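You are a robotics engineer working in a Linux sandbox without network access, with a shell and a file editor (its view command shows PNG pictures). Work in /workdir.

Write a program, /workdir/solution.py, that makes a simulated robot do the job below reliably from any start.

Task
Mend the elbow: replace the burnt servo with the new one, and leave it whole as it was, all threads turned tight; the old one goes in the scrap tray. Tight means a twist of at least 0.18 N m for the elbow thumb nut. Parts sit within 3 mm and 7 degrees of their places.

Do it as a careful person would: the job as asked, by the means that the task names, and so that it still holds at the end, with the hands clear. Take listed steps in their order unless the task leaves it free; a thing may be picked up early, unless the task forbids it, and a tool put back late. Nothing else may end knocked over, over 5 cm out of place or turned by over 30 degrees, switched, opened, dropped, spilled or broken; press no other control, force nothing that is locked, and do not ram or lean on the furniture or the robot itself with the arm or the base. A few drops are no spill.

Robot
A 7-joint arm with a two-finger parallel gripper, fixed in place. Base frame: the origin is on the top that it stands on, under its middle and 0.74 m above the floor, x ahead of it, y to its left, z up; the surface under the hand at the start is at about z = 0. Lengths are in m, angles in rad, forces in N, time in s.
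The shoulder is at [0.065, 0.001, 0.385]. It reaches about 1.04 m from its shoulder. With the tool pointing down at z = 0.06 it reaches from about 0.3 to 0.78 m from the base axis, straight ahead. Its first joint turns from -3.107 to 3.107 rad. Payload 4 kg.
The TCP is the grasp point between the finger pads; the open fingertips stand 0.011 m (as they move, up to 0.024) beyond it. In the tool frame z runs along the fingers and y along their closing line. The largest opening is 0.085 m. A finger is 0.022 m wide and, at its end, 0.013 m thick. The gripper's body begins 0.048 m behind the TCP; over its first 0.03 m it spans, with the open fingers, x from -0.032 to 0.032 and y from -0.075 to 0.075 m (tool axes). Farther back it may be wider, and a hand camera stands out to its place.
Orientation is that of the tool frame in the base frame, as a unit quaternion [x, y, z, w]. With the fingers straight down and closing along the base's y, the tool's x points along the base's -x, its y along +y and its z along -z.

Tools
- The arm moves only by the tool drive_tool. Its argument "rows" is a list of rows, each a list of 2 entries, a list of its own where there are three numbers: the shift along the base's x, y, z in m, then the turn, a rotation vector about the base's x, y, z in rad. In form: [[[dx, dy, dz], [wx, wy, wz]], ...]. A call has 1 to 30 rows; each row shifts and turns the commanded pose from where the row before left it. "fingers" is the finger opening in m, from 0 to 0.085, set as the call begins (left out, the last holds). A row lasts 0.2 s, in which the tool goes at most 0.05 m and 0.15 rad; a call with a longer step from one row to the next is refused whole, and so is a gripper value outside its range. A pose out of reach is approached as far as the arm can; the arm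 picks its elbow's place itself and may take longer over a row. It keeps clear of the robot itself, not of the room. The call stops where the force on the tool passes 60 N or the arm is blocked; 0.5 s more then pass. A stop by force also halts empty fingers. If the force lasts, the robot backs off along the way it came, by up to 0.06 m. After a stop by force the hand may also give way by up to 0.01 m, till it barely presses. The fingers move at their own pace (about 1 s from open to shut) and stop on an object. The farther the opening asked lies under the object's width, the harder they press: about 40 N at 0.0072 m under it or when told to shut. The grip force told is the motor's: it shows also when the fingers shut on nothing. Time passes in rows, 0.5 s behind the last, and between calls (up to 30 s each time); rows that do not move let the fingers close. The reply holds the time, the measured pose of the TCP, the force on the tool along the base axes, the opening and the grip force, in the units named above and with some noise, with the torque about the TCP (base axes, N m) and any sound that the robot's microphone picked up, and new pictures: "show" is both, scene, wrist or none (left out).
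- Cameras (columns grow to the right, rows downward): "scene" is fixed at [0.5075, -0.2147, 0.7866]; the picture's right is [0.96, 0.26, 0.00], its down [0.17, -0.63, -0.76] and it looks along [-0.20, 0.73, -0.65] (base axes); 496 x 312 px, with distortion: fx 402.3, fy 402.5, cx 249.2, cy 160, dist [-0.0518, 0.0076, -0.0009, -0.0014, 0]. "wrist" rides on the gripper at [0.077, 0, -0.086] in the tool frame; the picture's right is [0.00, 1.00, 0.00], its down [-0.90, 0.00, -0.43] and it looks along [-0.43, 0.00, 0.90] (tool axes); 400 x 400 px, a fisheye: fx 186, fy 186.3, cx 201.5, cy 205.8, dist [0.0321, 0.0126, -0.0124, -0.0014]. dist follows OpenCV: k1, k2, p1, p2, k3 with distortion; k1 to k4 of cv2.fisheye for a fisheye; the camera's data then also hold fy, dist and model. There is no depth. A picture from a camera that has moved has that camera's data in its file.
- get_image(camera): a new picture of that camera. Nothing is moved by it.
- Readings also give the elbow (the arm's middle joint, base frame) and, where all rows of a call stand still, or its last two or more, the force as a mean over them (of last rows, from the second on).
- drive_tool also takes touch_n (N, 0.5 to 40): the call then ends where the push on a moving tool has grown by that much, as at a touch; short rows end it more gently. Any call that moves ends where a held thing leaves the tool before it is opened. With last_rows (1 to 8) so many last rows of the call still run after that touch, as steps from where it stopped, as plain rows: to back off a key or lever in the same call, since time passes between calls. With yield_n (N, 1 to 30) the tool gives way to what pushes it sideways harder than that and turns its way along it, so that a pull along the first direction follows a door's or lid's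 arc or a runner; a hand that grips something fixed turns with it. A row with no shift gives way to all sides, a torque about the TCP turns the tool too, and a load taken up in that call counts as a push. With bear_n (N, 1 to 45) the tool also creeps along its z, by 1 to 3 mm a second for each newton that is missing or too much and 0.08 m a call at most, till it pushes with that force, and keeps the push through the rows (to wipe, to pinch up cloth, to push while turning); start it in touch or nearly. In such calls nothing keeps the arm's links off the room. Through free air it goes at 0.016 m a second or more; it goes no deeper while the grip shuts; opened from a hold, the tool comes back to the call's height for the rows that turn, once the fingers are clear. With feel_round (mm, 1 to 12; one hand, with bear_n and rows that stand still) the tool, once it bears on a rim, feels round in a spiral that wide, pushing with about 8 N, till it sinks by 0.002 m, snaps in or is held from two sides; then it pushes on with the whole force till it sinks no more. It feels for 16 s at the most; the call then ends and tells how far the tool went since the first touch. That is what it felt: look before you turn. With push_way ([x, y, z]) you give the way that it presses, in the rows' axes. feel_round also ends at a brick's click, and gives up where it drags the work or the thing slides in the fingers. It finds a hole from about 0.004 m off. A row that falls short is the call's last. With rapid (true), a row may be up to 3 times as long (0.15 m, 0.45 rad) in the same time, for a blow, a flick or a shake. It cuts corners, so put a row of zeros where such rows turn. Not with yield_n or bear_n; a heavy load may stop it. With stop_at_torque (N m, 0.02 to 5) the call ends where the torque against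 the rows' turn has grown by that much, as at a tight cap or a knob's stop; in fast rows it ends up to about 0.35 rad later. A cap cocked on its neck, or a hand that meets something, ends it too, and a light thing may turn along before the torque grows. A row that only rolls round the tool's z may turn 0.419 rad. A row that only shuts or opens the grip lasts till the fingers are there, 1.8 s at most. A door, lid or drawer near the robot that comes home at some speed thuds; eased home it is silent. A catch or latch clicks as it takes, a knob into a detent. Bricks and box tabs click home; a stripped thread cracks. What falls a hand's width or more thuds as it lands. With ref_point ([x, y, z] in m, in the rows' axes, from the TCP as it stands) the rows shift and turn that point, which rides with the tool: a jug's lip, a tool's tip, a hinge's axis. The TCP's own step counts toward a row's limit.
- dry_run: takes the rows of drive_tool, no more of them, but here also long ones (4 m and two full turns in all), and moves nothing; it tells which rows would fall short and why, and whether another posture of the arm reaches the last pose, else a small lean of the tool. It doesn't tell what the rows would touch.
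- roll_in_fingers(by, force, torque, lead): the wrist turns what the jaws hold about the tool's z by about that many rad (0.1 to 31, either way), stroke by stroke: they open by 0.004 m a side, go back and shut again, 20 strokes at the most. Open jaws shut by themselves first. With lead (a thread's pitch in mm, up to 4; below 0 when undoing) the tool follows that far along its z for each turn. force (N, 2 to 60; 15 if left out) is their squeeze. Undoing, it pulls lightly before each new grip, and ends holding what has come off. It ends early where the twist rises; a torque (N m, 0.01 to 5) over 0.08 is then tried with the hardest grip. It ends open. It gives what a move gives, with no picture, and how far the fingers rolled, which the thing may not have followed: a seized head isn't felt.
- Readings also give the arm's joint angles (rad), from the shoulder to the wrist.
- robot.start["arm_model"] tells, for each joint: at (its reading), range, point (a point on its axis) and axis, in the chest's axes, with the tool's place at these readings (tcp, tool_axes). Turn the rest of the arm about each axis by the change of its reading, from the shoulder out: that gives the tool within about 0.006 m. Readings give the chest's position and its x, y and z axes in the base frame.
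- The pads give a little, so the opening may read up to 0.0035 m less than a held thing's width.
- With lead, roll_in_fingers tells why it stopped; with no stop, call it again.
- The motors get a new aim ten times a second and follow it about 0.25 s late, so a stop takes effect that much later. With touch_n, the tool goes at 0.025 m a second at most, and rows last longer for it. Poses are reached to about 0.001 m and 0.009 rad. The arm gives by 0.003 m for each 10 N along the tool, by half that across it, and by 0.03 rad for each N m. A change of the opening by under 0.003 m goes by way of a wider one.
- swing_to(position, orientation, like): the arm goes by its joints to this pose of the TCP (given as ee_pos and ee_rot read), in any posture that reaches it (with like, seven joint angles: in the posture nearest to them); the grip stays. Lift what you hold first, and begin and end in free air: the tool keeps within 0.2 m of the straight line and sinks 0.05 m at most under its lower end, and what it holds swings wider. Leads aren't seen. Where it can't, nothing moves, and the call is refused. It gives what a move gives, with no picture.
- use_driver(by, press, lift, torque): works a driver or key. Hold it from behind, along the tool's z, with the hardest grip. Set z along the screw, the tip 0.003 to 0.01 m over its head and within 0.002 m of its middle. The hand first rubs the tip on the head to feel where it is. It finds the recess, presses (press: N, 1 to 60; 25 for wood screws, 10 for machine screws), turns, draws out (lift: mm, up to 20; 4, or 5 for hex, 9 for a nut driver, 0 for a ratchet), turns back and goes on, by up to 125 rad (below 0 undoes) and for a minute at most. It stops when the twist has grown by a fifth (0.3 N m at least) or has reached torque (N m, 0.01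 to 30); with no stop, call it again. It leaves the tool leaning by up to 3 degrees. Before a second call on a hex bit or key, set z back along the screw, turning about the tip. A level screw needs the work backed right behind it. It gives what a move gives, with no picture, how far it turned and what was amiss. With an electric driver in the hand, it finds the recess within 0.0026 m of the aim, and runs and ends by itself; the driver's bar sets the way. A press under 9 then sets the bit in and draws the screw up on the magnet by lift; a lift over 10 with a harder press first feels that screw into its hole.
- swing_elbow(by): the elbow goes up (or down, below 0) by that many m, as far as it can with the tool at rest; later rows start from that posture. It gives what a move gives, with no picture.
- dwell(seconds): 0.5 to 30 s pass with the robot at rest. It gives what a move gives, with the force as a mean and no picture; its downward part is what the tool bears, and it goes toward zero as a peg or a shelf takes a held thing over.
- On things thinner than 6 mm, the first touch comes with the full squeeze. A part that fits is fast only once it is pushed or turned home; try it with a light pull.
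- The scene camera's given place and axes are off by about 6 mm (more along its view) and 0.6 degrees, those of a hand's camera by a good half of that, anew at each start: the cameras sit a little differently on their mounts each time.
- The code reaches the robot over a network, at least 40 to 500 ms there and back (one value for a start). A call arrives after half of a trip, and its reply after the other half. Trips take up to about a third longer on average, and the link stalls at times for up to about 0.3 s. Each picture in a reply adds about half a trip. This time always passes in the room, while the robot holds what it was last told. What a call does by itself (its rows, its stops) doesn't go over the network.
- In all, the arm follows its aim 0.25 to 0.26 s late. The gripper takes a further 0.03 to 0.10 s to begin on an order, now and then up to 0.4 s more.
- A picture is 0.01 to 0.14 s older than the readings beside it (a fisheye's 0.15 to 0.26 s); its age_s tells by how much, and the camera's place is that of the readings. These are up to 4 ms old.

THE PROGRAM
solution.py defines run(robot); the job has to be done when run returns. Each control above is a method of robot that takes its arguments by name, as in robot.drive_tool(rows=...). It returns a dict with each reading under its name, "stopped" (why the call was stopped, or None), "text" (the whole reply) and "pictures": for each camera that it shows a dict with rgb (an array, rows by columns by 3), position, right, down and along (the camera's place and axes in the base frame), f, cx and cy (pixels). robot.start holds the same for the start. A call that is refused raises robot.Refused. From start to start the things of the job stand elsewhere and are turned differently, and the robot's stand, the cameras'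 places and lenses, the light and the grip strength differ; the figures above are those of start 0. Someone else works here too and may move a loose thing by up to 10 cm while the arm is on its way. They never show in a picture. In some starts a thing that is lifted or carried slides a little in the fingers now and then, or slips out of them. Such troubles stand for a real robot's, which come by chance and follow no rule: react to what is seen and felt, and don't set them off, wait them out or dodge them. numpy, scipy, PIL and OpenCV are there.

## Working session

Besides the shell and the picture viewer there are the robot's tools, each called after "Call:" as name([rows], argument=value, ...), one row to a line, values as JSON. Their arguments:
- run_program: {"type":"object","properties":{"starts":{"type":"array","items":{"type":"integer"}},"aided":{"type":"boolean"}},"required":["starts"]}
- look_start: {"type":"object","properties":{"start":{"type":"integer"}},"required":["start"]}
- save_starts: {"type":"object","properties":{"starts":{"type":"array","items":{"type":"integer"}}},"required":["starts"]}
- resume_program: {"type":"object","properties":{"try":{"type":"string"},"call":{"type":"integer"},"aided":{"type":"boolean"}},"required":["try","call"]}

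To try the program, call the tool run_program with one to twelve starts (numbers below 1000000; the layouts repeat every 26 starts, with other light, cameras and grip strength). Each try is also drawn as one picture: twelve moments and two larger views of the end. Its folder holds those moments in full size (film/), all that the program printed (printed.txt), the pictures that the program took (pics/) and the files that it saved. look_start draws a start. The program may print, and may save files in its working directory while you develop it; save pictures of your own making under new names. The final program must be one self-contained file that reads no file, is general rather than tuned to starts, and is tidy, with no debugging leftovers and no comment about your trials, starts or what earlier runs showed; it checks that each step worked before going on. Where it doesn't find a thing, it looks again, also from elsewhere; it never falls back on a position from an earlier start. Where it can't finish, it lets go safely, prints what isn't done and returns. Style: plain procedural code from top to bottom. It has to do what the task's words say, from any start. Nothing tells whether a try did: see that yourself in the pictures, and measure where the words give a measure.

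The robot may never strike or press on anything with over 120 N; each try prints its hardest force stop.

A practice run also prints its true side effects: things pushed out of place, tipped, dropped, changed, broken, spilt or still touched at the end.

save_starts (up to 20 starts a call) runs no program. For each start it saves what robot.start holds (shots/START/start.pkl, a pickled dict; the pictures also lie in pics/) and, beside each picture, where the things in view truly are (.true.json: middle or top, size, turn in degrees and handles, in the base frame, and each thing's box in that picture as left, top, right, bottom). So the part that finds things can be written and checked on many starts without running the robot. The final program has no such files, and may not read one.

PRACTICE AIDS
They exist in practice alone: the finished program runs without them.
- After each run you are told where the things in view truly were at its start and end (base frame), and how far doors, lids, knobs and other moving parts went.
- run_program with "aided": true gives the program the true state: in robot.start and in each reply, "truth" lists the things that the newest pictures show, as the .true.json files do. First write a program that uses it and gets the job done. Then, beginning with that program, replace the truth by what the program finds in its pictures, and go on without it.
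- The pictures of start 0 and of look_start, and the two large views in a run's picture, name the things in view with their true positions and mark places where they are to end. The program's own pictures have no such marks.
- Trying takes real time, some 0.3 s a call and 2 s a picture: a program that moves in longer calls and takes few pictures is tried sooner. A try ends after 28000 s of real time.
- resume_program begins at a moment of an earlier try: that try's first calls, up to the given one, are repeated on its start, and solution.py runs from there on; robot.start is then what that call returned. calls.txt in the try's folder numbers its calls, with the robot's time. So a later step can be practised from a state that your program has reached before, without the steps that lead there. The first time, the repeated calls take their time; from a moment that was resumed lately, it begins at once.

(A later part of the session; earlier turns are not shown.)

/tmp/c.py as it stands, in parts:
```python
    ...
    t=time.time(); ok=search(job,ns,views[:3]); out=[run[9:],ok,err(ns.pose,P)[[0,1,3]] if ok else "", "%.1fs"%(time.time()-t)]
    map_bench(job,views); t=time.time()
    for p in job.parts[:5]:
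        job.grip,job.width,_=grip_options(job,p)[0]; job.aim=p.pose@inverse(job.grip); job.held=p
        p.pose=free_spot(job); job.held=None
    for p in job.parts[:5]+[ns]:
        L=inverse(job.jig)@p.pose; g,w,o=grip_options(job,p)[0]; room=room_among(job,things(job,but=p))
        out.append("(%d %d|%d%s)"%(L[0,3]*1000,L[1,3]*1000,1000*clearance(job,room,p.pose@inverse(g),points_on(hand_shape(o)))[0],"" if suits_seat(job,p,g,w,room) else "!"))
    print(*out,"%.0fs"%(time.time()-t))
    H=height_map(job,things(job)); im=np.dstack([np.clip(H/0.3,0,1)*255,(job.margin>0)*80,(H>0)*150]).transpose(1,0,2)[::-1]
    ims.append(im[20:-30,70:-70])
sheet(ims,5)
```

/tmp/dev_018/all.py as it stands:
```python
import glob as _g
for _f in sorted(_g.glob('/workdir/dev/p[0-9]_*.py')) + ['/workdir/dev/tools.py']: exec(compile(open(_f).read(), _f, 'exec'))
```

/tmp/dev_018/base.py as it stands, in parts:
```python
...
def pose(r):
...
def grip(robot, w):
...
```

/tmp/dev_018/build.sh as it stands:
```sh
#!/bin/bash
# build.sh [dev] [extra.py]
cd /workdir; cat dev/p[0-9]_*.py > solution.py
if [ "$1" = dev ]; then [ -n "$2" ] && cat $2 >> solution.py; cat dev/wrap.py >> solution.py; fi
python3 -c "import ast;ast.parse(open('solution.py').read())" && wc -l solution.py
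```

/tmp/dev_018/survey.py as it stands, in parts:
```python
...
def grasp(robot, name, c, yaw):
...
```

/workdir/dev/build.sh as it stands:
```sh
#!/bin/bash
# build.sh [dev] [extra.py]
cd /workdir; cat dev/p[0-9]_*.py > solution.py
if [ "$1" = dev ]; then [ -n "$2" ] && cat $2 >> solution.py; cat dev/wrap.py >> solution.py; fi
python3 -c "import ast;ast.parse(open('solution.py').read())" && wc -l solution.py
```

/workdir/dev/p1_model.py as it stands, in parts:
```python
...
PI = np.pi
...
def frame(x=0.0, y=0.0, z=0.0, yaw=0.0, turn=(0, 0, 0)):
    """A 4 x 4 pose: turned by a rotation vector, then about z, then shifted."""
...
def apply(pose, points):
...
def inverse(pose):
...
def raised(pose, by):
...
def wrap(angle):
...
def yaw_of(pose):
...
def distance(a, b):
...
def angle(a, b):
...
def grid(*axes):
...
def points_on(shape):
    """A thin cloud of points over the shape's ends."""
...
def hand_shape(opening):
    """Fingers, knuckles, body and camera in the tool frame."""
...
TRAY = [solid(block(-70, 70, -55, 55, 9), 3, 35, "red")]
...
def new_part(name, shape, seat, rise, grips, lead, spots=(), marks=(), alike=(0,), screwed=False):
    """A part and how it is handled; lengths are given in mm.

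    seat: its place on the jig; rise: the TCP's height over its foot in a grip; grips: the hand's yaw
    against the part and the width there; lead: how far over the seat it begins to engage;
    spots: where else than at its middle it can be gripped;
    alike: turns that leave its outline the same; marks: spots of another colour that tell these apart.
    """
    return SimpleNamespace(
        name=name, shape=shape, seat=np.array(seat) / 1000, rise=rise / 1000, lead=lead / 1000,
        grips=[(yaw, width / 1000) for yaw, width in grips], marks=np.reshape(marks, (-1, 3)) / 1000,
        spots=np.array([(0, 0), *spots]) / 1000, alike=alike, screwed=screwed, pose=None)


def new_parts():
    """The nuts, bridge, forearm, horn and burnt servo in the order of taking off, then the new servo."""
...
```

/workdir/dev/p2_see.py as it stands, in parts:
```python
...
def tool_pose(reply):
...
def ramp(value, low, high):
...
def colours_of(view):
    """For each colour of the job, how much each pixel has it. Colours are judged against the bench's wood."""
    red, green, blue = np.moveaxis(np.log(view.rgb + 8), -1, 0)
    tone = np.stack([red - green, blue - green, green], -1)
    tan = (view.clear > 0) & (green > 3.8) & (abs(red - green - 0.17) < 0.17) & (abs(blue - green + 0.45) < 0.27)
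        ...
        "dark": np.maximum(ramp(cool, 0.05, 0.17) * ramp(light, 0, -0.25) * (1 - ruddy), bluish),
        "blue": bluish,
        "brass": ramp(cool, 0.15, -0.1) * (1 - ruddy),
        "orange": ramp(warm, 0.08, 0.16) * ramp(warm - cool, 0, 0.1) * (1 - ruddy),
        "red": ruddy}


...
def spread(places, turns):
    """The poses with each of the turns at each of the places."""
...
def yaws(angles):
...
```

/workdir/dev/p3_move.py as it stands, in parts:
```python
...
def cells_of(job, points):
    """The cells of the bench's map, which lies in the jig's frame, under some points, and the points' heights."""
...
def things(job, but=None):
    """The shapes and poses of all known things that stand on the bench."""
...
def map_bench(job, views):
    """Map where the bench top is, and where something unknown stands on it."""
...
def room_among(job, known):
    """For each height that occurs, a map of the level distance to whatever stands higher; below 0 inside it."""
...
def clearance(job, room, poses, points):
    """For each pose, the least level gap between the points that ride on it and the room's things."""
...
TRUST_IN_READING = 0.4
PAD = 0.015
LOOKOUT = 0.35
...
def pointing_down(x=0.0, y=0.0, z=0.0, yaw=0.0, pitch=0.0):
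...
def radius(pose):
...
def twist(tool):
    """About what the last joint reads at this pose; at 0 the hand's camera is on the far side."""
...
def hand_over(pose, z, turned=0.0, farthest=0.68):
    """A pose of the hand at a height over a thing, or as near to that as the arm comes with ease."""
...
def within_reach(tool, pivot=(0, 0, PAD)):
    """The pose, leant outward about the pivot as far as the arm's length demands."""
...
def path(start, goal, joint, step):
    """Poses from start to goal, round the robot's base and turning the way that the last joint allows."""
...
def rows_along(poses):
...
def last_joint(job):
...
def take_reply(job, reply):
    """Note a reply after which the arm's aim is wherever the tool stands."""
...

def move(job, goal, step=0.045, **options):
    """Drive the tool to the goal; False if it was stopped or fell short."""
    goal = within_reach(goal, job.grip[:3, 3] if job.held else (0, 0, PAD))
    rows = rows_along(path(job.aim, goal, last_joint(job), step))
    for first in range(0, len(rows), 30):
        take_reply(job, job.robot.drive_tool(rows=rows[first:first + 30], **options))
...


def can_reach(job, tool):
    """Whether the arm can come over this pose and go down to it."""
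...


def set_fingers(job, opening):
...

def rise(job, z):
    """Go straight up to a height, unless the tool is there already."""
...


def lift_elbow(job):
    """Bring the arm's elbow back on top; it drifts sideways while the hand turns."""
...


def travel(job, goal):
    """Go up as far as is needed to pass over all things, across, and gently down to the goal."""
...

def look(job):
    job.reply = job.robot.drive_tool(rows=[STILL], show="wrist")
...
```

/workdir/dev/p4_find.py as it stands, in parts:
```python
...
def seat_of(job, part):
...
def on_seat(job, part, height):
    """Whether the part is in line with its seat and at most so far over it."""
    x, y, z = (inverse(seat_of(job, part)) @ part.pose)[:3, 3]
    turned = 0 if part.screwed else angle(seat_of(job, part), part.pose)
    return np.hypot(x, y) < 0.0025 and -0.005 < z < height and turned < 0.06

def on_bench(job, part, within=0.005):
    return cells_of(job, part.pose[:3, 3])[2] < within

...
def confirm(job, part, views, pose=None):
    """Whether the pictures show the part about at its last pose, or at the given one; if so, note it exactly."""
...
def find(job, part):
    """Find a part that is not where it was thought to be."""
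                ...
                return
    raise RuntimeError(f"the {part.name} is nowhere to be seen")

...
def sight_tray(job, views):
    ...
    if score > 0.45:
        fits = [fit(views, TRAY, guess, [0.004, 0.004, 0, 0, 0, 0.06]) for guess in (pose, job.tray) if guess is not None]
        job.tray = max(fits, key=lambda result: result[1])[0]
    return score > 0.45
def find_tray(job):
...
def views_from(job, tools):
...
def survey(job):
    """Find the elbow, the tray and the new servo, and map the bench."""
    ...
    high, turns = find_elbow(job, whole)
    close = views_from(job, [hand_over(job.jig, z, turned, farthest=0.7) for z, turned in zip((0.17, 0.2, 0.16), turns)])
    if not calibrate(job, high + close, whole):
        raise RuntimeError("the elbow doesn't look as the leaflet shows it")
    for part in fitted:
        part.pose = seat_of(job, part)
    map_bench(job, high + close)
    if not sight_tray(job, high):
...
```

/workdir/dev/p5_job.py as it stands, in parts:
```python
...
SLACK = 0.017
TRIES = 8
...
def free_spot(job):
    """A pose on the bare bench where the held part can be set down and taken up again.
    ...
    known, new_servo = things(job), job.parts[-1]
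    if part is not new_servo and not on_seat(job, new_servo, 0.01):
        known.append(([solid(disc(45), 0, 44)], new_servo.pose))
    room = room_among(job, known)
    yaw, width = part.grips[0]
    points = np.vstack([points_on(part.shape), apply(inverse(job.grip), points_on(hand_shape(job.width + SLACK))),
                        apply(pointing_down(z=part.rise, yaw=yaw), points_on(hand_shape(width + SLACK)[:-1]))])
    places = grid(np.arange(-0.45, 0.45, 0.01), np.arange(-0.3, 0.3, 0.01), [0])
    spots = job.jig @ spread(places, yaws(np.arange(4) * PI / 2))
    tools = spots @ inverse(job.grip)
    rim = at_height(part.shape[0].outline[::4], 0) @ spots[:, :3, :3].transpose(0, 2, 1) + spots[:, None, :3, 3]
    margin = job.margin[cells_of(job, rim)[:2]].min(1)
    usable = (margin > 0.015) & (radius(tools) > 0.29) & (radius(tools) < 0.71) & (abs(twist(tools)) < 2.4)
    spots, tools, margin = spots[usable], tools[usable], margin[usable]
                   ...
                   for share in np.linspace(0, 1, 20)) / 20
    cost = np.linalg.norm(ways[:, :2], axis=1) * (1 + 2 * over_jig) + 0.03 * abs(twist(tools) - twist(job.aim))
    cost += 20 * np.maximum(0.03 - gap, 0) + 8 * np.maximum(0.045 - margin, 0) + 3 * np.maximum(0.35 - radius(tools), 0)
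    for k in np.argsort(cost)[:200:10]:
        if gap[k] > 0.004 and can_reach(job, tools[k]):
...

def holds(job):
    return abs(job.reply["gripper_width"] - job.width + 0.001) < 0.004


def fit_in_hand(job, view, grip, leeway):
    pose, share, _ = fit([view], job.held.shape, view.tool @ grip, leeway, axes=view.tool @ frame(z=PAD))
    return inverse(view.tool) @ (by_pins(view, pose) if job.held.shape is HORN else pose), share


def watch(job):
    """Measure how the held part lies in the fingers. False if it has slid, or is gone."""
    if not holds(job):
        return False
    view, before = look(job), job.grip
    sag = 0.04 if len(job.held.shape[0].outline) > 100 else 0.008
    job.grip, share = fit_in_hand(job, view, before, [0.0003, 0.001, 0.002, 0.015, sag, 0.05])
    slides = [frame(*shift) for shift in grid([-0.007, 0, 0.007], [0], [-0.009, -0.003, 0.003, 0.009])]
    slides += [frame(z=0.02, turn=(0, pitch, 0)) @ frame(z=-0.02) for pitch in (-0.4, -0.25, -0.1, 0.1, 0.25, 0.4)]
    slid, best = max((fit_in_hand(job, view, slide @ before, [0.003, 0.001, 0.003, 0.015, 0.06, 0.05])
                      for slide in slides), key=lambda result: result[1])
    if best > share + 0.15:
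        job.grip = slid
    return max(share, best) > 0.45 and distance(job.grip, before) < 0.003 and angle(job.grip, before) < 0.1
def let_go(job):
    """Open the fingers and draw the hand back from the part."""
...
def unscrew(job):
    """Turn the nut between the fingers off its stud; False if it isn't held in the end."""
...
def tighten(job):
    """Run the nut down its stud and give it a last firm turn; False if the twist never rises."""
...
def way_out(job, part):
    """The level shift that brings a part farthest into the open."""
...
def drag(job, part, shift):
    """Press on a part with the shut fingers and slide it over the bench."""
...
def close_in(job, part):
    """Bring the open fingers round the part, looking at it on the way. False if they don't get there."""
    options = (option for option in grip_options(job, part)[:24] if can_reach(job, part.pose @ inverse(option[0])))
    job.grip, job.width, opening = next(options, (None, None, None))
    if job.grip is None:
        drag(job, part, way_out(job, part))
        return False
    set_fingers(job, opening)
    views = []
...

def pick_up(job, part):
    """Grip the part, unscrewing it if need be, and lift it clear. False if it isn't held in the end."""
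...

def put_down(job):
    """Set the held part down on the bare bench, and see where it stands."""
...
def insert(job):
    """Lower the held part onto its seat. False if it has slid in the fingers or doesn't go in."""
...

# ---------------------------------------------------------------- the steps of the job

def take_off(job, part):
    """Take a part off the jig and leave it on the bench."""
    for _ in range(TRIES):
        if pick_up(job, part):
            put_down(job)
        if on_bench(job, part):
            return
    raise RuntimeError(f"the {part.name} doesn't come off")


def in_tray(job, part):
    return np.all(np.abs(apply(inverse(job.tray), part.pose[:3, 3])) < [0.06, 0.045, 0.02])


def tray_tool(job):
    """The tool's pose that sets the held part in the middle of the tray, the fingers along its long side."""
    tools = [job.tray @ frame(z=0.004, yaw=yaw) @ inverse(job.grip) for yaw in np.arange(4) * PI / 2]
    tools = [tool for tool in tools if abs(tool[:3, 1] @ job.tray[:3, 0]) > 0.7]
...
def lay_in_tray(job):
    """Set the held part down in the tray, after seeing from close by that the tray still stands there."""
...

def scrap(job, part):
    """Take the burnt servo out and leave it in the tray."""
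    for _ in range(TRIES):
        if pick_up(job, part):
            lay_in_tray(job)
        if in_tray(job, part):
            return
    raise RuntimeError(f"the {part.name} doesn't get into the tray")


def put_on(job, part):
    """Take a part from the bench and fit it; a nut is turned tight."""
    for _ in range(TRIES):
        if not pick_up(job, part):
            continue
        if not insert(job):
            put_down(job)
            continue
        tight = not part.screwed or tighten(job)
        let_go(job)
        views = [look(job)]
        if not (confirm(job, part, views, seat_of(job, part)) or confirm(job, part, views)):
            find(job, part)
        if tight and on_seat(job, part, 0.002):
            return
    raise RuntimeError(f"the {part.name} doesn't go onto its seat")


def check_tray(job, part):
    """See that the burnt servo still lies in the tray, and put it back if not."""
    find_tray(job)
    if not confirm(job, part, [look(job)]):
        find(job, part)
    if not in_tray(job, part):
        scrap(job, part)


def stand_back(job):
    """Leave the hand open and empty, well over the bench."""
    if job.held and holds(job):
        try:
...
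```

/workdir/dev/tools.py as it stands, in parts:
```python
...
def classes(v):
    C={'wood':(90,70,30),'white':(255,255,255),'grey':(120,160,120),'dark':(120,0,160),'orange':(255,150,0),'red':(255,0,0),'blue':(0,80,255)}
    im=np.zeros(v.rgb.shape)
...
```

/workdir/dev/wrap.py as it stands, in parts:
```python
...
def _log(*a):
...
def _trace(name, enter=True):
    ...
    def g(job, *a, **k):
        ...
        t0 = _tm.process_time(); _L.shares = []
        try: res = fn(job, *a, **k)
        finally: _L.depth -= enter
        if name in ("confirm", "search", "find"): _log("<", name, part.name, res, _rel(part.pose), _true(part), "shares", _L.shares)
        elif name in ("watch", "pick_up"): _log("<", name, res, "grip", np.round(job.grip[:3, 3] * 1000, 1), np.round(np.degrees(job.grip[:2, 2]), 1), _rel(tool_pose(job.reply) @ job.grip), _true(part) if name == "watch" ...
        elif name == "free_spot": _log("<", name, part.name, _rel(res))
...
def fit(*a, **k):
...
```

View /workdir/pics/t.png

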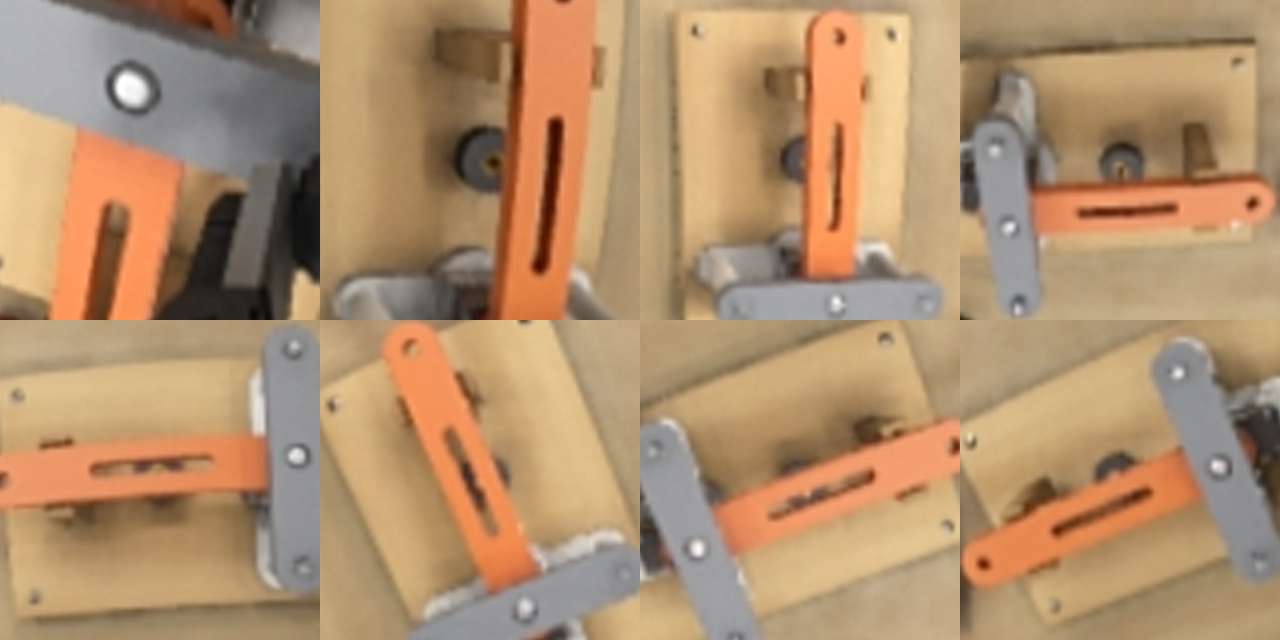

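```bash
cd /workdir && cp -r dev /tmp/dev_022 && python3 - <<'E'
def rep(s,a,b,n=1):
    assert s.count(a)==n,(a,s.count(a)); return s.replace(a,b)
def between(s,a,b,new):
    i=s.index(a); j=s.index(b,i); return s[:i]+new+s[j:]

# ---- p1
s=open('dev/p1_model.py').read()
s=rep(s,"spots=np.array([(0, 0), *spots]) / 1000, alike=alike, screwed=screwed, pose=None)",
        "spots=np.array([(0, 0), *spots]) / 1000, alike=alike, screwed=screwed, pose=None, fitted=False)")
open('dev/p1_model.py','w').write(s)

# ---- p2
s=open('dev/p2_see.py').read()
s=rep(s,'''        "blue": bluish,
        "brass": ramp(cool, 0.15, -0.1) * (1 - ruddy),
''','')
open('dev/p2_see.py','w').write(s)

# ---- p3
s=open('dev/p3_move.py').read()
s=between(s,"def move(job","def can_reach",'''def move(job, *goals, step=0.045, **options):
    """Drive the tool to each goal in turn; False if it was stopped or fell short."""
    poses = [job.aim]
    for goal in goals:
        goal = within_reach(goal, job.grip[:3, 3] if job.held else (0, 0, PAD))
        poses += path(poses[-1], goal, last_joint(job), step)[1:]
    rows = rows_along(poses)
    for first in range(0, len(rows), 30):
        take_reply(job, job.robot.drive_tool(rows=rows[first:first + 30], **options))
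        if job.reply["stopped"]:
            return False
    if distance(job.aim, goal) > 0.008 or angle(job.aim, goal) > 0.05:
        return False
    job.aim = frame(*TRUST_IN_READING * (job.aim[:3, 3] - goal[:3, 3])) @ goal
    return True


''')
s=between(s,"def rise(job","def lift_elbow",'''def holds(job):
    return abs(job.reply["gripper_width"] - job.width + 0.001) < 0.004


def at_level(pose, z):
    return raised(pose, z - pose[2, 3])


def rise(job, z):
    """Go straight up to a height, unless the tool is there already."""
    return job.aim[2, 3] > z - 0.001 or move(job, at_level(job.aim, z))


def lift_out(job):
    """Draw the held part gently off what it stands on. False if it is left behind."""
    lifted = move(job, raised(job.aim, job.held.lead + 0.004), step=0.003, touch_n=15)
    if holds(job) and not lifted:
        raise RuntimeError(f"the {job.held.name} doesn't come free")
    return lifted


''')
s=between(s,"def travel(job","def look(job",'''def passing_height(job, goal):
    """The least height at which the hand and what it holds pass over all things on their way to the goal."""
    points = points_on(hand_shape(job.reply["gripper_width"]))
    if job.held:
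        points = np.vstack([points, apply(job.grip, points_on(job.held.shape))])
    room = room_among(job, things(job))
    for z in np.arange(max(min(job.aim[2, 3], LOOKOUT), goal[2, 3]), LOOKOUT, 0.01):
        way = path(*(within_reach(at_level(pose, z)) for pose in (job.aim, goal)), last_joint(job), 0.015)
        if clearance(job, room, raised(np.array(way), -0.015), points).min() > 0.012:
            return z
    return max(LOOKOUT, goal[2, 3])


def travel(job, goal):
    """Go up, across and down to the goal, feeling for anything in the way over the last stretch."""
    z = passing_height(job, goal)
    if job.held and z > job.aim[2, 3] + 0.01 and not lift_out(job):
        return False
    near = at_level(goal, min(z, goal[2, 3] + 0.04))
    if not move(job, at_level(job.aim, max(z, job.aim[2, 3])), at_level(goal, z), at_level(goal, z), near):
        return False
    if not job.held:
        lift_elbow(job)
    return z < goal[2, 3] + 0.001 or move(job, goal, step=0.02, touch_n=4)


''')
open('dev/p3_move.py','w').write(s)

# ---- p4
s=open('dev/p4_find.py').read()
s=rep(s,'''    """Whether the part is in line with its seat and at most so far over it."""
''','''    """Whether the part is in line with its seat and at most so far over it."""
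    if part.pose is None:
        return False
''')
s=rep(s,"    return cells_of(job, part.pose[:3, 3])[2] < within","    return part.pose is not None and cells_of(job, part.pose[:3, 3])[2] < within")
s=rep(s,'''    raise RuntimeError(f"the {part.name} is nowhere to be seen")''','''    part.pose = None
    raise RuntimeError(f"the {part.name} is nowhere to be seen")''')
s=rep(s,'''        part.pose = seat_of(job, part)
    map_bench''','''        part.pose, part.fitted = seat_of(job, part), True
    map_bench''')
s=rep(s,'''        fits = [fit(views, TRAY, guess, [0.004, 0.004, 0, 0, 0, 0.06]) for guess in (pose, job.tray) if guess is not None]
''','''        guesses = [pose] if job.tray is None else [pose, job.tray]
        fits = [fit(views, TRAY, guess, [0.004, 0.004, 0, 0, 0, 0.06]) for guess in guesses]
''')
s=rep(s,'''    close = views_from(job, [hand_over(job.jig, z, turned, farthest=0.7) for z, turned in zip((0.17, 0.2, 0.16), turns)])
''','''    tools = [hand_over(job.jig, z, turned, farthest=0.7) for z, turned in zip((0.17, 0.2, 0.16), turns)]
    close = views_from(job, tools)
''')
open('dev/p4_find.py','w').write(s)

# ---- p5
s=open('dev/p5_job.py').read()
s=between(s,"def holds(job)","def fit_in_hand","")
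s=rep(s,'''    if part is not new_servo and not on_seat(job, new_servo, 0.01):
''','''    if part is not new_servo and on_bench(job, new_servo):
''')
s=rep(s,'''    yaw, width = part.grips[0]
    points = np.vstack([points_on(part.shape), apply(inverse(job.grip), points_on(hand_shape(job.width + SLACK))),
                        apply(pointing_down(z=part.rise, yaw=yaw), points_on(hand_shape(width + SLACK)[:-1]))])
    places = grid(np.arange(-0.45, 0.45, 0.01), np.arange(-0.3, 0.3, 0.01), [0])
    spots = job.jig @ spread(places, yaws(np.arange(4) * PI / 2))
''','''    points = np.vstack([points_on(part.shape), apply(inverse(job.grip), points_on(hand_shape(job.width + SLACK)))])
    if not part.screwed:
        yaw, width = part.grips[0]
        next_grip = apply(pointing_down(z=part.rise, yaw=yaw), points_on(hand_shape(width + SLACK)[:-1]))
        points = np.vstack([points, next_grip])
    places = grid(np.arange(-0.45, 0.45, 0.015), np.arange(-0.3, 0.3, 0.01), [0])
    spots = job.jig @ spread(places, yaws(yaw_of(inverse(job.jig) @ here) + np.arange(8) * PI / 4))
''')
s=rep(s,"(abs(twist(tools)) < 2.4)","(abs(twist(tools)) < 2.5)")
s=rep(s,"+ 0.03 * abs(twist(tools) - twist(job.aim))\n","+ 0.1 * spins\n")
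s=rep(s,'''    cost = np.linalg.norm(ways''','''    spins = abs(twist(tools) - last_joint(job))
    cost = np.linalg.norm(ways''')
s=rep(s,'''    cost += 20 * np.maximum(0.03 - gap, 0) + 8 * np.maximum(0.045 - margin, 0) + 3 * np.maximum(0.35 - radius(tools), 0)
''','''    cost += 20 * np.maximum(0.03 - gap, 0) + 3 * np.maximum(0.35 - radius(tools), 0)
    cost += 8 * np.maximum(0.045 - margin, 0) + np.maximum(0.15 - margin, 0)
''')
s=rep(s,'''    job.grip, job.width, opening = next(options, (None, None, None))
    if job.grip is None:
        drag(job, part, way_out(job, part))
        return False
''','''    option = next(options, None)
    if option is None:
        drag(job, part, way_out(job, part))
        return False
    job.grip, job.width, opening = option
''')
s=between(s,"def pick_up(job","def put_down",'''def grasp(job, part):
    """Grip the part, unscrewing it if need be. False if it isn't held in the end."""
    if part.pose is None:
        find(job, part)
    if not close_in(job, part):
        return False
    job.grip, part.fitted = inverse(tool_pose(job.reply)) @ part.pose, False
    threaded = part.screwed and on_seat(job, part, part.lead)
    if threaded and not unscrew(job):
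        rise(job, job.aim[2, 3] + 0.06)
        return False
    set_fingers(job, 0)
    job.held = part
    if not holds(job):
        let_go(job)
        return False
    leeway = [0.0003, 0.0015, 0.003 if threaded else 0.001, 0.02, 0.01, 0.08]
    job.grip, _ = fit_in_hand(job, look(job), job.grip, leeway)
    return True


''')
s=s[:s.index("# ---------------------------------------------------------------- the steps of the job")]+'''# ---------------------------------------------------------------- the steps of the job

def take_off(job, part):
    """Take a part off the jig and leave it on the bench."""
    for _ in range(TRIES):
        if not on_bench(job, part) and grasp(job, part):
            put_down(job)
        if on_bench(job, part):
            return
    raise RuntimeError(f"the {part.name} doesn't come off")


def in_tray(job, part):
    if part.pose is None or job.tray is None:
        return False
    return np.all(np.abs(apply(inverse(job.tray), part.pose[:3, 3])) < [0.06, 0.045, 0.02])


'''+s[s.index("def tray_tool"):s.index("def scrap(job")]+'''def scrap(job, part):
    """Take the burnt servo out and leave it in the tray."""
    for _ in range(TRIES):
        if not in_tray(job, part) and grasp(job, part):
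            lay_in_tray(job)
        if in_tray(job, part):
            return
    raise RuntimeError(f"the {part.name} doesn't get into the tray")


def fit_on_seat(job):
    """Set the held part on its seat, turn it tight if it is a nut, and see that it sits well."""
    part = job.held
    if not insert(job):
        return put_down(job)
    tight = not part.screwed or tighten(job)
    let_go(job)
    views = [look(job)]
    if not (confirm(job, part, views, seat_of(job, part)) or confirm(job, part, views)):
        find(job, part)
    part.fitted = tight and on_seat(job, part, 0.002)


def put_on(job, part):
    """Take a part from the bench and fit it."""
    for _ in range(TRIES):
        if not part.fitted and grasp(job, part):
            fit_on_seat(job)
        if part.fitted:
            return
    raise RuntimeError(f"the {part.name} doesn't go onto its seat")


def check_tray(job, part):
    """See that the burnt servo still lies in the tray, and put it back if not."""
    find_tray(job)
    if not confirm(job, part, [look(job)]):
        find(job, part)
    scrap(job, part)


def strip(job, parts):
    """Take the parts off in turn. One that falls out of sight or reach is fetched when the others are off."""
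    for part in parts:
        try:
            take_off(job, part)
        except RuntimeError:
            if job.held or on_seat(job, part, part.lead):
                raise
    for part in parts:
        take_off(job, part)


def mend(job):
    """Do what is still to be done of the job."""
    *nuts, bridge, forearm, horn, burnt_servo, new_servo = job.parts
    if job.unknown is None:
        survey(job)
    if not all(part.fitted for part in (*nuts, new_servo)):
        strip(job, [*nuts, bridge, forearm, horn])
    scrap(job, burnt_servo)
    for part in (new_servo, horn, forearm, bridge, *nuts):
        put_on(job, part)
    check_tray(job, burnt_servo)


def stand_back(job):
    """Leave the hand open and empty, well over the bench."""
    if job.held and holds(job):
        try:
            put_down(job)
        except (RuntimeError, job.robot.Refused):
            if job.held:
                move(job, at_level(job.aim, 0), step=0.004, touch_n=3)
    if job.held:
        let_go(job)
    rise(job, 0.25)


def report(job, trouble):
    *upper, burnt_servo, new_servo = job.parts
    undone = [] if in_tray(job, burnt_servo) else ["put the burnt servo in the scrap tray"]
    undone += [f"fit the {part.name}" for part in (new_servo, *upper[::-1]) if not part.fitted]
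    print(f"Stopped, as {trouble}. Not done: {'; '.join(undone) or 'the last look into the tray'}.")


def run(robot):
    job = SimpleNamespace(robot=robot, parts=new_parts(), mount=np.zeros(6), blocked=[],
                          jig=None, tray=None, unknown=None, held=None)
    take_reply(job, robot.start)
    for last_go in (False, True):
        try:
            mend(job)
            stand_back(job)
            return print("Done: the new servo is in, both nuts are tight, and the burnt servo is in the tray.")
        except (RuntimeError, robot.Refused) as trouble:
            stand_back(job)
            if last_go:
                report(job, trouble)
'''
open('dev/p5_job.py','w').write(s)
w=open('dev/wrap.py').read().replace('"pick_up"','"grasp"')
w=w.replace('elif name in ("watch", "grasp"): _log','elif name in ("watch", "grasp") and hasattr(job, "grip"): _log')
w=w.replace('''        try: res = fn(job, *a, **k)
''','''        try: res = fn(job, *a, **k)
        except RuntimeError as e: _log("< RuntimeError", e); raise
''')
open('dev/wrap.py','w').write(w)
E
grep -n "move(job" dev/p*.py | grep -v "step=\|def move" | cut -c1-170; grep -n '"white"\|"brass"\|"blue"' dev/p*.py dev/tools.py | cut -c1-120; sed -i "s/,'blue':(0,80,255)//" dev/tools.py; dev/build.sh; awk 'length>120' solution.py
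```

```text
dev/p3_move.py:202:    return job.aim[2, 3] > z - 0.001 or move(job, at_level(job.aim, z))
dev/p3_move.py:238:    if not move(job, at_level(job.aim, max(z, job.aim[2, 3])), at_level(goal, z), at_level(goal, z), near):
dev/p4_find.py:163:    return [look(job) for tool in tools if move(job, tool)]
dev/p4_find.py:181:        move(job, hand_over(frame(*FIRST_AXIS, yaw=first + swing) @ frame(0.45), LOOKOUT + 0.01))
dev/p5_job.py:299:            move(job, raised(tool, 0.05))
dev/p1_model.py:141:    solid([(-140, 0, 16), (0, 0, 22)], 12, 21.8, "white"),
dev/p2_see.py:64:        "white": neutral * ramp(light, -0.4, -0.1),
1326 solution.py
```

```bash
cd /workdir && python3 - <<'E'
def rep(s,a,b,n=1):
    assert s.count(a)==n,(a,s.count(a)); return s.replace(a,b)
def between(s,a,b,new):
    i=s.index(a); j=s.index(b,i); return s[:i]+new+s[j:]
s=open('dev/p3_move.py').read()
s=between(s,"def move(job","    for first in range",'''def move(job, goal, step=0.045, **options):
    """Drive the tool to the goal; False if it was stopped or fell short."""
    goal = within_reach(goal, job.grip[:3, 3] if job.held else (0, 0, PAD))
    rows = rows_along(path(job.aim, goal, last_joint(job), step))
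''')
s=between(s,"    near = at_level(goal, min(z","def look(job",'''    if not (rise(job, z) and move(job, at_level(goal, z))):
        return False
    if not job.held:
        lift_elbow(job)
    if z > goal[2, 3] + 0.055 and not move(job, raised(goal, 0.04)):
        return False
    return z < goal[2, 3] + 0.001 or move(job, goal, step=0.02, touch_n=4)


''')
open('dev/p3_move.py','w').write(s)
s=open('dev/p5_job.py').read()
s=rep(s,'''    if job.unknown is None:
        survey(job)
''','')
s=s[:s.index("def run(robot)")]+'''def run(robot):
    job = SimpleNamespace(robot=robot, parts=new_parts(), mount=np.zeros(6), jig=None, tray=None, held=None, blocked=[])
    take_reply(job, robot.start)
    try:
        survey(job)
        try:
            mend(job)
        except (RuntimeError, robot.Refused) as trouble:
            print(f"Going over it once more, as {trouble}.")
            stand_back(job)
            mend(job)
        print("Done: the new servo is in, both nuts are tight, and the burnt servo is in the tray.")
    except (RuntimeError, robot.Refused) as trouble:
        report(job, trouble)
    stand_back(job)
'''
open('dev/p5_job.py','w').write(s)
E
sed -i 's/ims.append(im\[20:-30,70:-70\])/ims.append(im[20:-30,70:-70])/' /tmp/c.py
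python3 - <<'E'
s=open('/tmp/c.py').read()
s=s.replace("job.aim=p.pose@inverse(job.grip); job.held=p","job.aim=p.pose@inverse(job.grip); job.held=p\n        if p.screwed: job.aim=frame(*job.aim[:3,3])@frame(yaw=2.75-twist(job.aim))@frame(*-job.aim[:3,3])@job.aim\n        job.reply={'joint angles':[0]*6+[twist(job.aim)]}; sp.append(twist(job.aim))")
s=s.replace("p.pose=free_spot(job); job.held=None","p.pose=free_spot(job); job.held=None; sp[-1]=round(twist(p.pose@inverse(job.grip))-sp[-1],1)")
s=s.replace("    map_bench(job,views); t=time.time()","    map_bench(job,views); t=time.time(); sp=[]").replace('print(*out,','print(*out,*sp,')
open('/tmp/c.py','w').write(s)
E
python3 /tmp/c.py
```

```text
start0 True [-1.6 -0.2  0.9] 12.1s (-14 -149|28) (225 170|25) (105 -139|33) (255 -39|34) (-89 -139|33) (-197 42|27) -0.5 -0.8 -1.3 0.1 -0.4 22s
start14 True [-0.3  0.7  0.8] 4.5s (180 -139|41) (285 240|30) (255 -39|26) (345 -79|29) (195 0|13) (45 -124|5) -1.0 -0.4 -0.1 0.6 0.0 20s
start15 True [ 0.4 -0.  -1.1] 8.7s (30 -139|43) (315 200|17) (195 130|33) (255 -19|39) (-74 -139|32) (-385 -11|98) -0.7 -0.4 0.4 -0.1 0.3 22s
start16 True [0.3 1.2 0.2] 9.4s (-59 -139|23) (-119 140|29) (120 170|24) (60 -139|33) (195 170|28) (-23 147|21) -0.5 -0.3 -0.3 0.3 -0.3 21s
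start18 True [-0.7  0.4 -0.3] 7.3s (30 -129|23) (30 150|19) (120 150|26) (270 -109|46) (105 -139|28) (184 -19|1) -0.9 -0.6 -0.5 -0.2 -0.2 21s
start24 True [-0.2 -3.   1.4] 6.0s (-59 -139|23) (-284 280|27) (60 -139|33) (225 -109|66) (-134 -139|32) (-274 132|71) -0.6 -0.9 1.8 0.2 0.4 20s
start105 True [-1.9  2.   0.2] 9.1s (-74 -119|18) (90 130|18) (165 140|31) (60 -139|33) (225 -29|31) (-221 -58|100) -0.6 -1.8 0.4 0.2 -0.1 22s
start107 True [ 0.8 -0.9  0.7] 12.3s (105 -119|18) (165 120|14) (240 160|28) (45 120|8) (165 -139|30) (-46 -116|6) -0.8 -1.8 0.4 -0.2 0.1 22s
start108 True [1.1 0.6 0.3] 6.4s (60 -139|38) (90 110|9) (0 150|26) (210 140|33) (-74 -139|32) (-186 -115|100) -0.7 -1.0 0.4 -0.3 0.4 22s
start111 True [1.9 0.5 0.8] 6.0s (-74 -119|18) (105 110|21) (0 140|22) (60 -139|33) (-149 -139|31) (-253 -43|100) -0.6 -1.0 0.5 0.2 0.4 23s
start113 True [-2.4 -1.  -0.4] 12.3s (-74 -119|18) (75 -129|26) (225 -69|38) (-224 -139|60) (150 -139|31) (-211 43|81) -0.6 -0.5 -0.0 0.6 0.1 20s
start114 True [ 1.   1.1 -0.3] 5.5s (-89 -119|13) (60 -139|30) (-194 -139|40) (225 20|31) (135 -139|32) (-229 29|100) -0.6 -0.6 -1.1 -1.7 0.1 22s
start116 True [-1.7 -0.4 -1. ] 7.8s (-74 -119|18) (165 120|17) (60 -139|33) (210 -99|33) (-149 -139|31) (-259 -33|100) -0.6 -1.8 1.7 0.8 0.4 20s
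start123 True [-0.4  0.6  1.2] 13.2s (-74 -119|18) (75 150|31) (-14 150|32) (60 -139|33) (135 170|32) (-357 -94|100) -0.6 -0.3 0.4 0.2 0.4 22s
start124 True [ 0.8 -1.2  0.5] 5.4s (-59 -129|23) (-59 120|20) (60 -139|33) (255 -69|53) (-134 -139|31) (-238 -70|100) -0.6 -0.9 1.8 0.0 0.5 19s
start126 True [ 0.1  1.9 -0.4] 4.9s (60 -129|26) (240 270|32) (-59 -139|33) (255 -9|36) (165 140|28) (-189 -64|100) -0.7 -0.4 -1.2 -0.1 -0.3 20s
start127 True [-2.1  1.2  0.3] 5.7s (-59 -129|23) (-14 160|26) (75 160|38) (60 -139|33) (-74 140|33) (-211 -93|100) -0.5 -0.3 0.4 0.3 0.4 20s
start129 True [-0.4 -0.3 -0. ] 7.6s (-14 -149|28) (-119 130|20) (105 -139|33) (270 -139|38) (-89 -139|33) (-208 40|80) -0.5 -0.3 -1.3 0.3 -0.4 21s
```

View /workdir/pics/t.png

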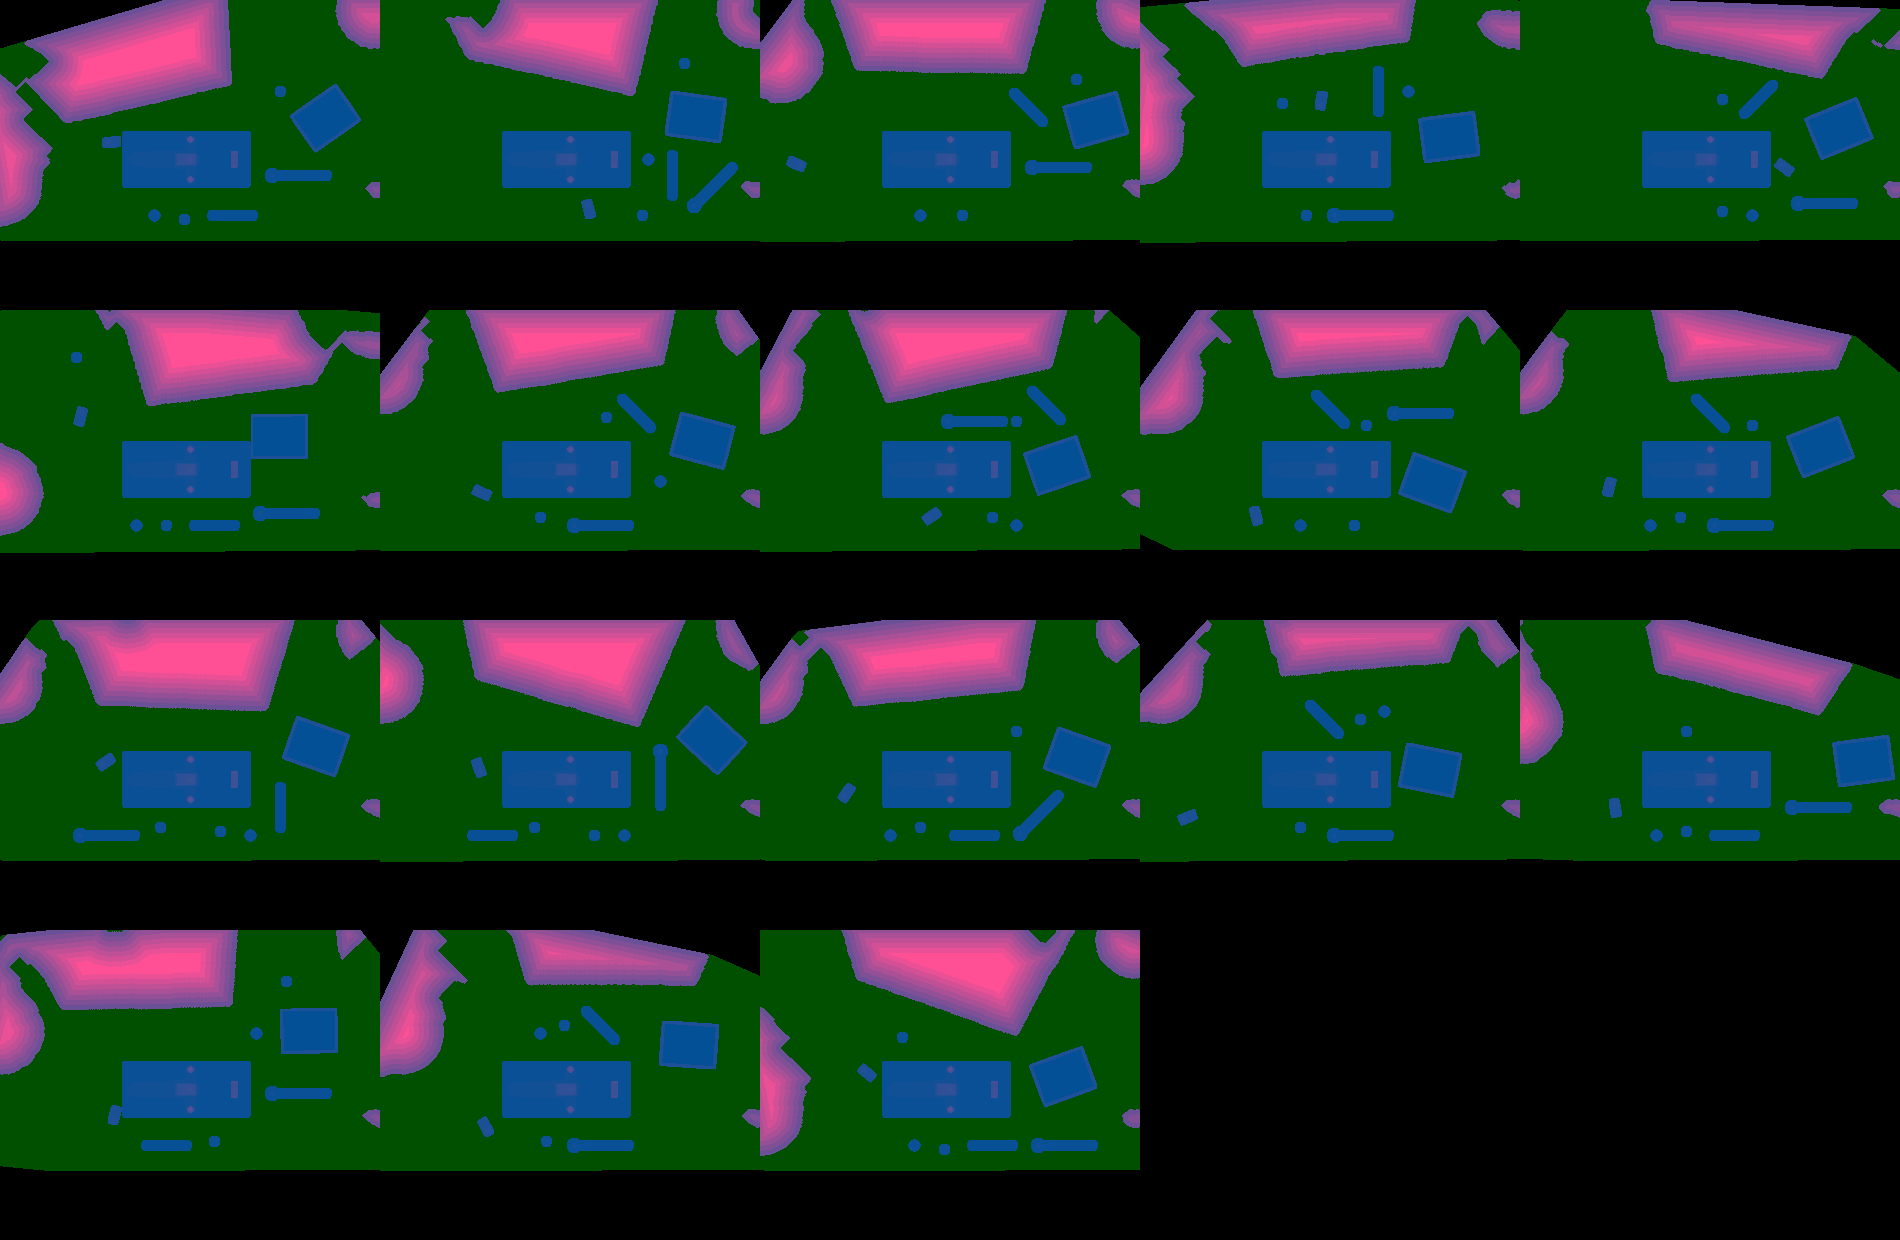

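```bash
cd /workdir && dev/build.sh dev
```

```text
1392 solution.py
```

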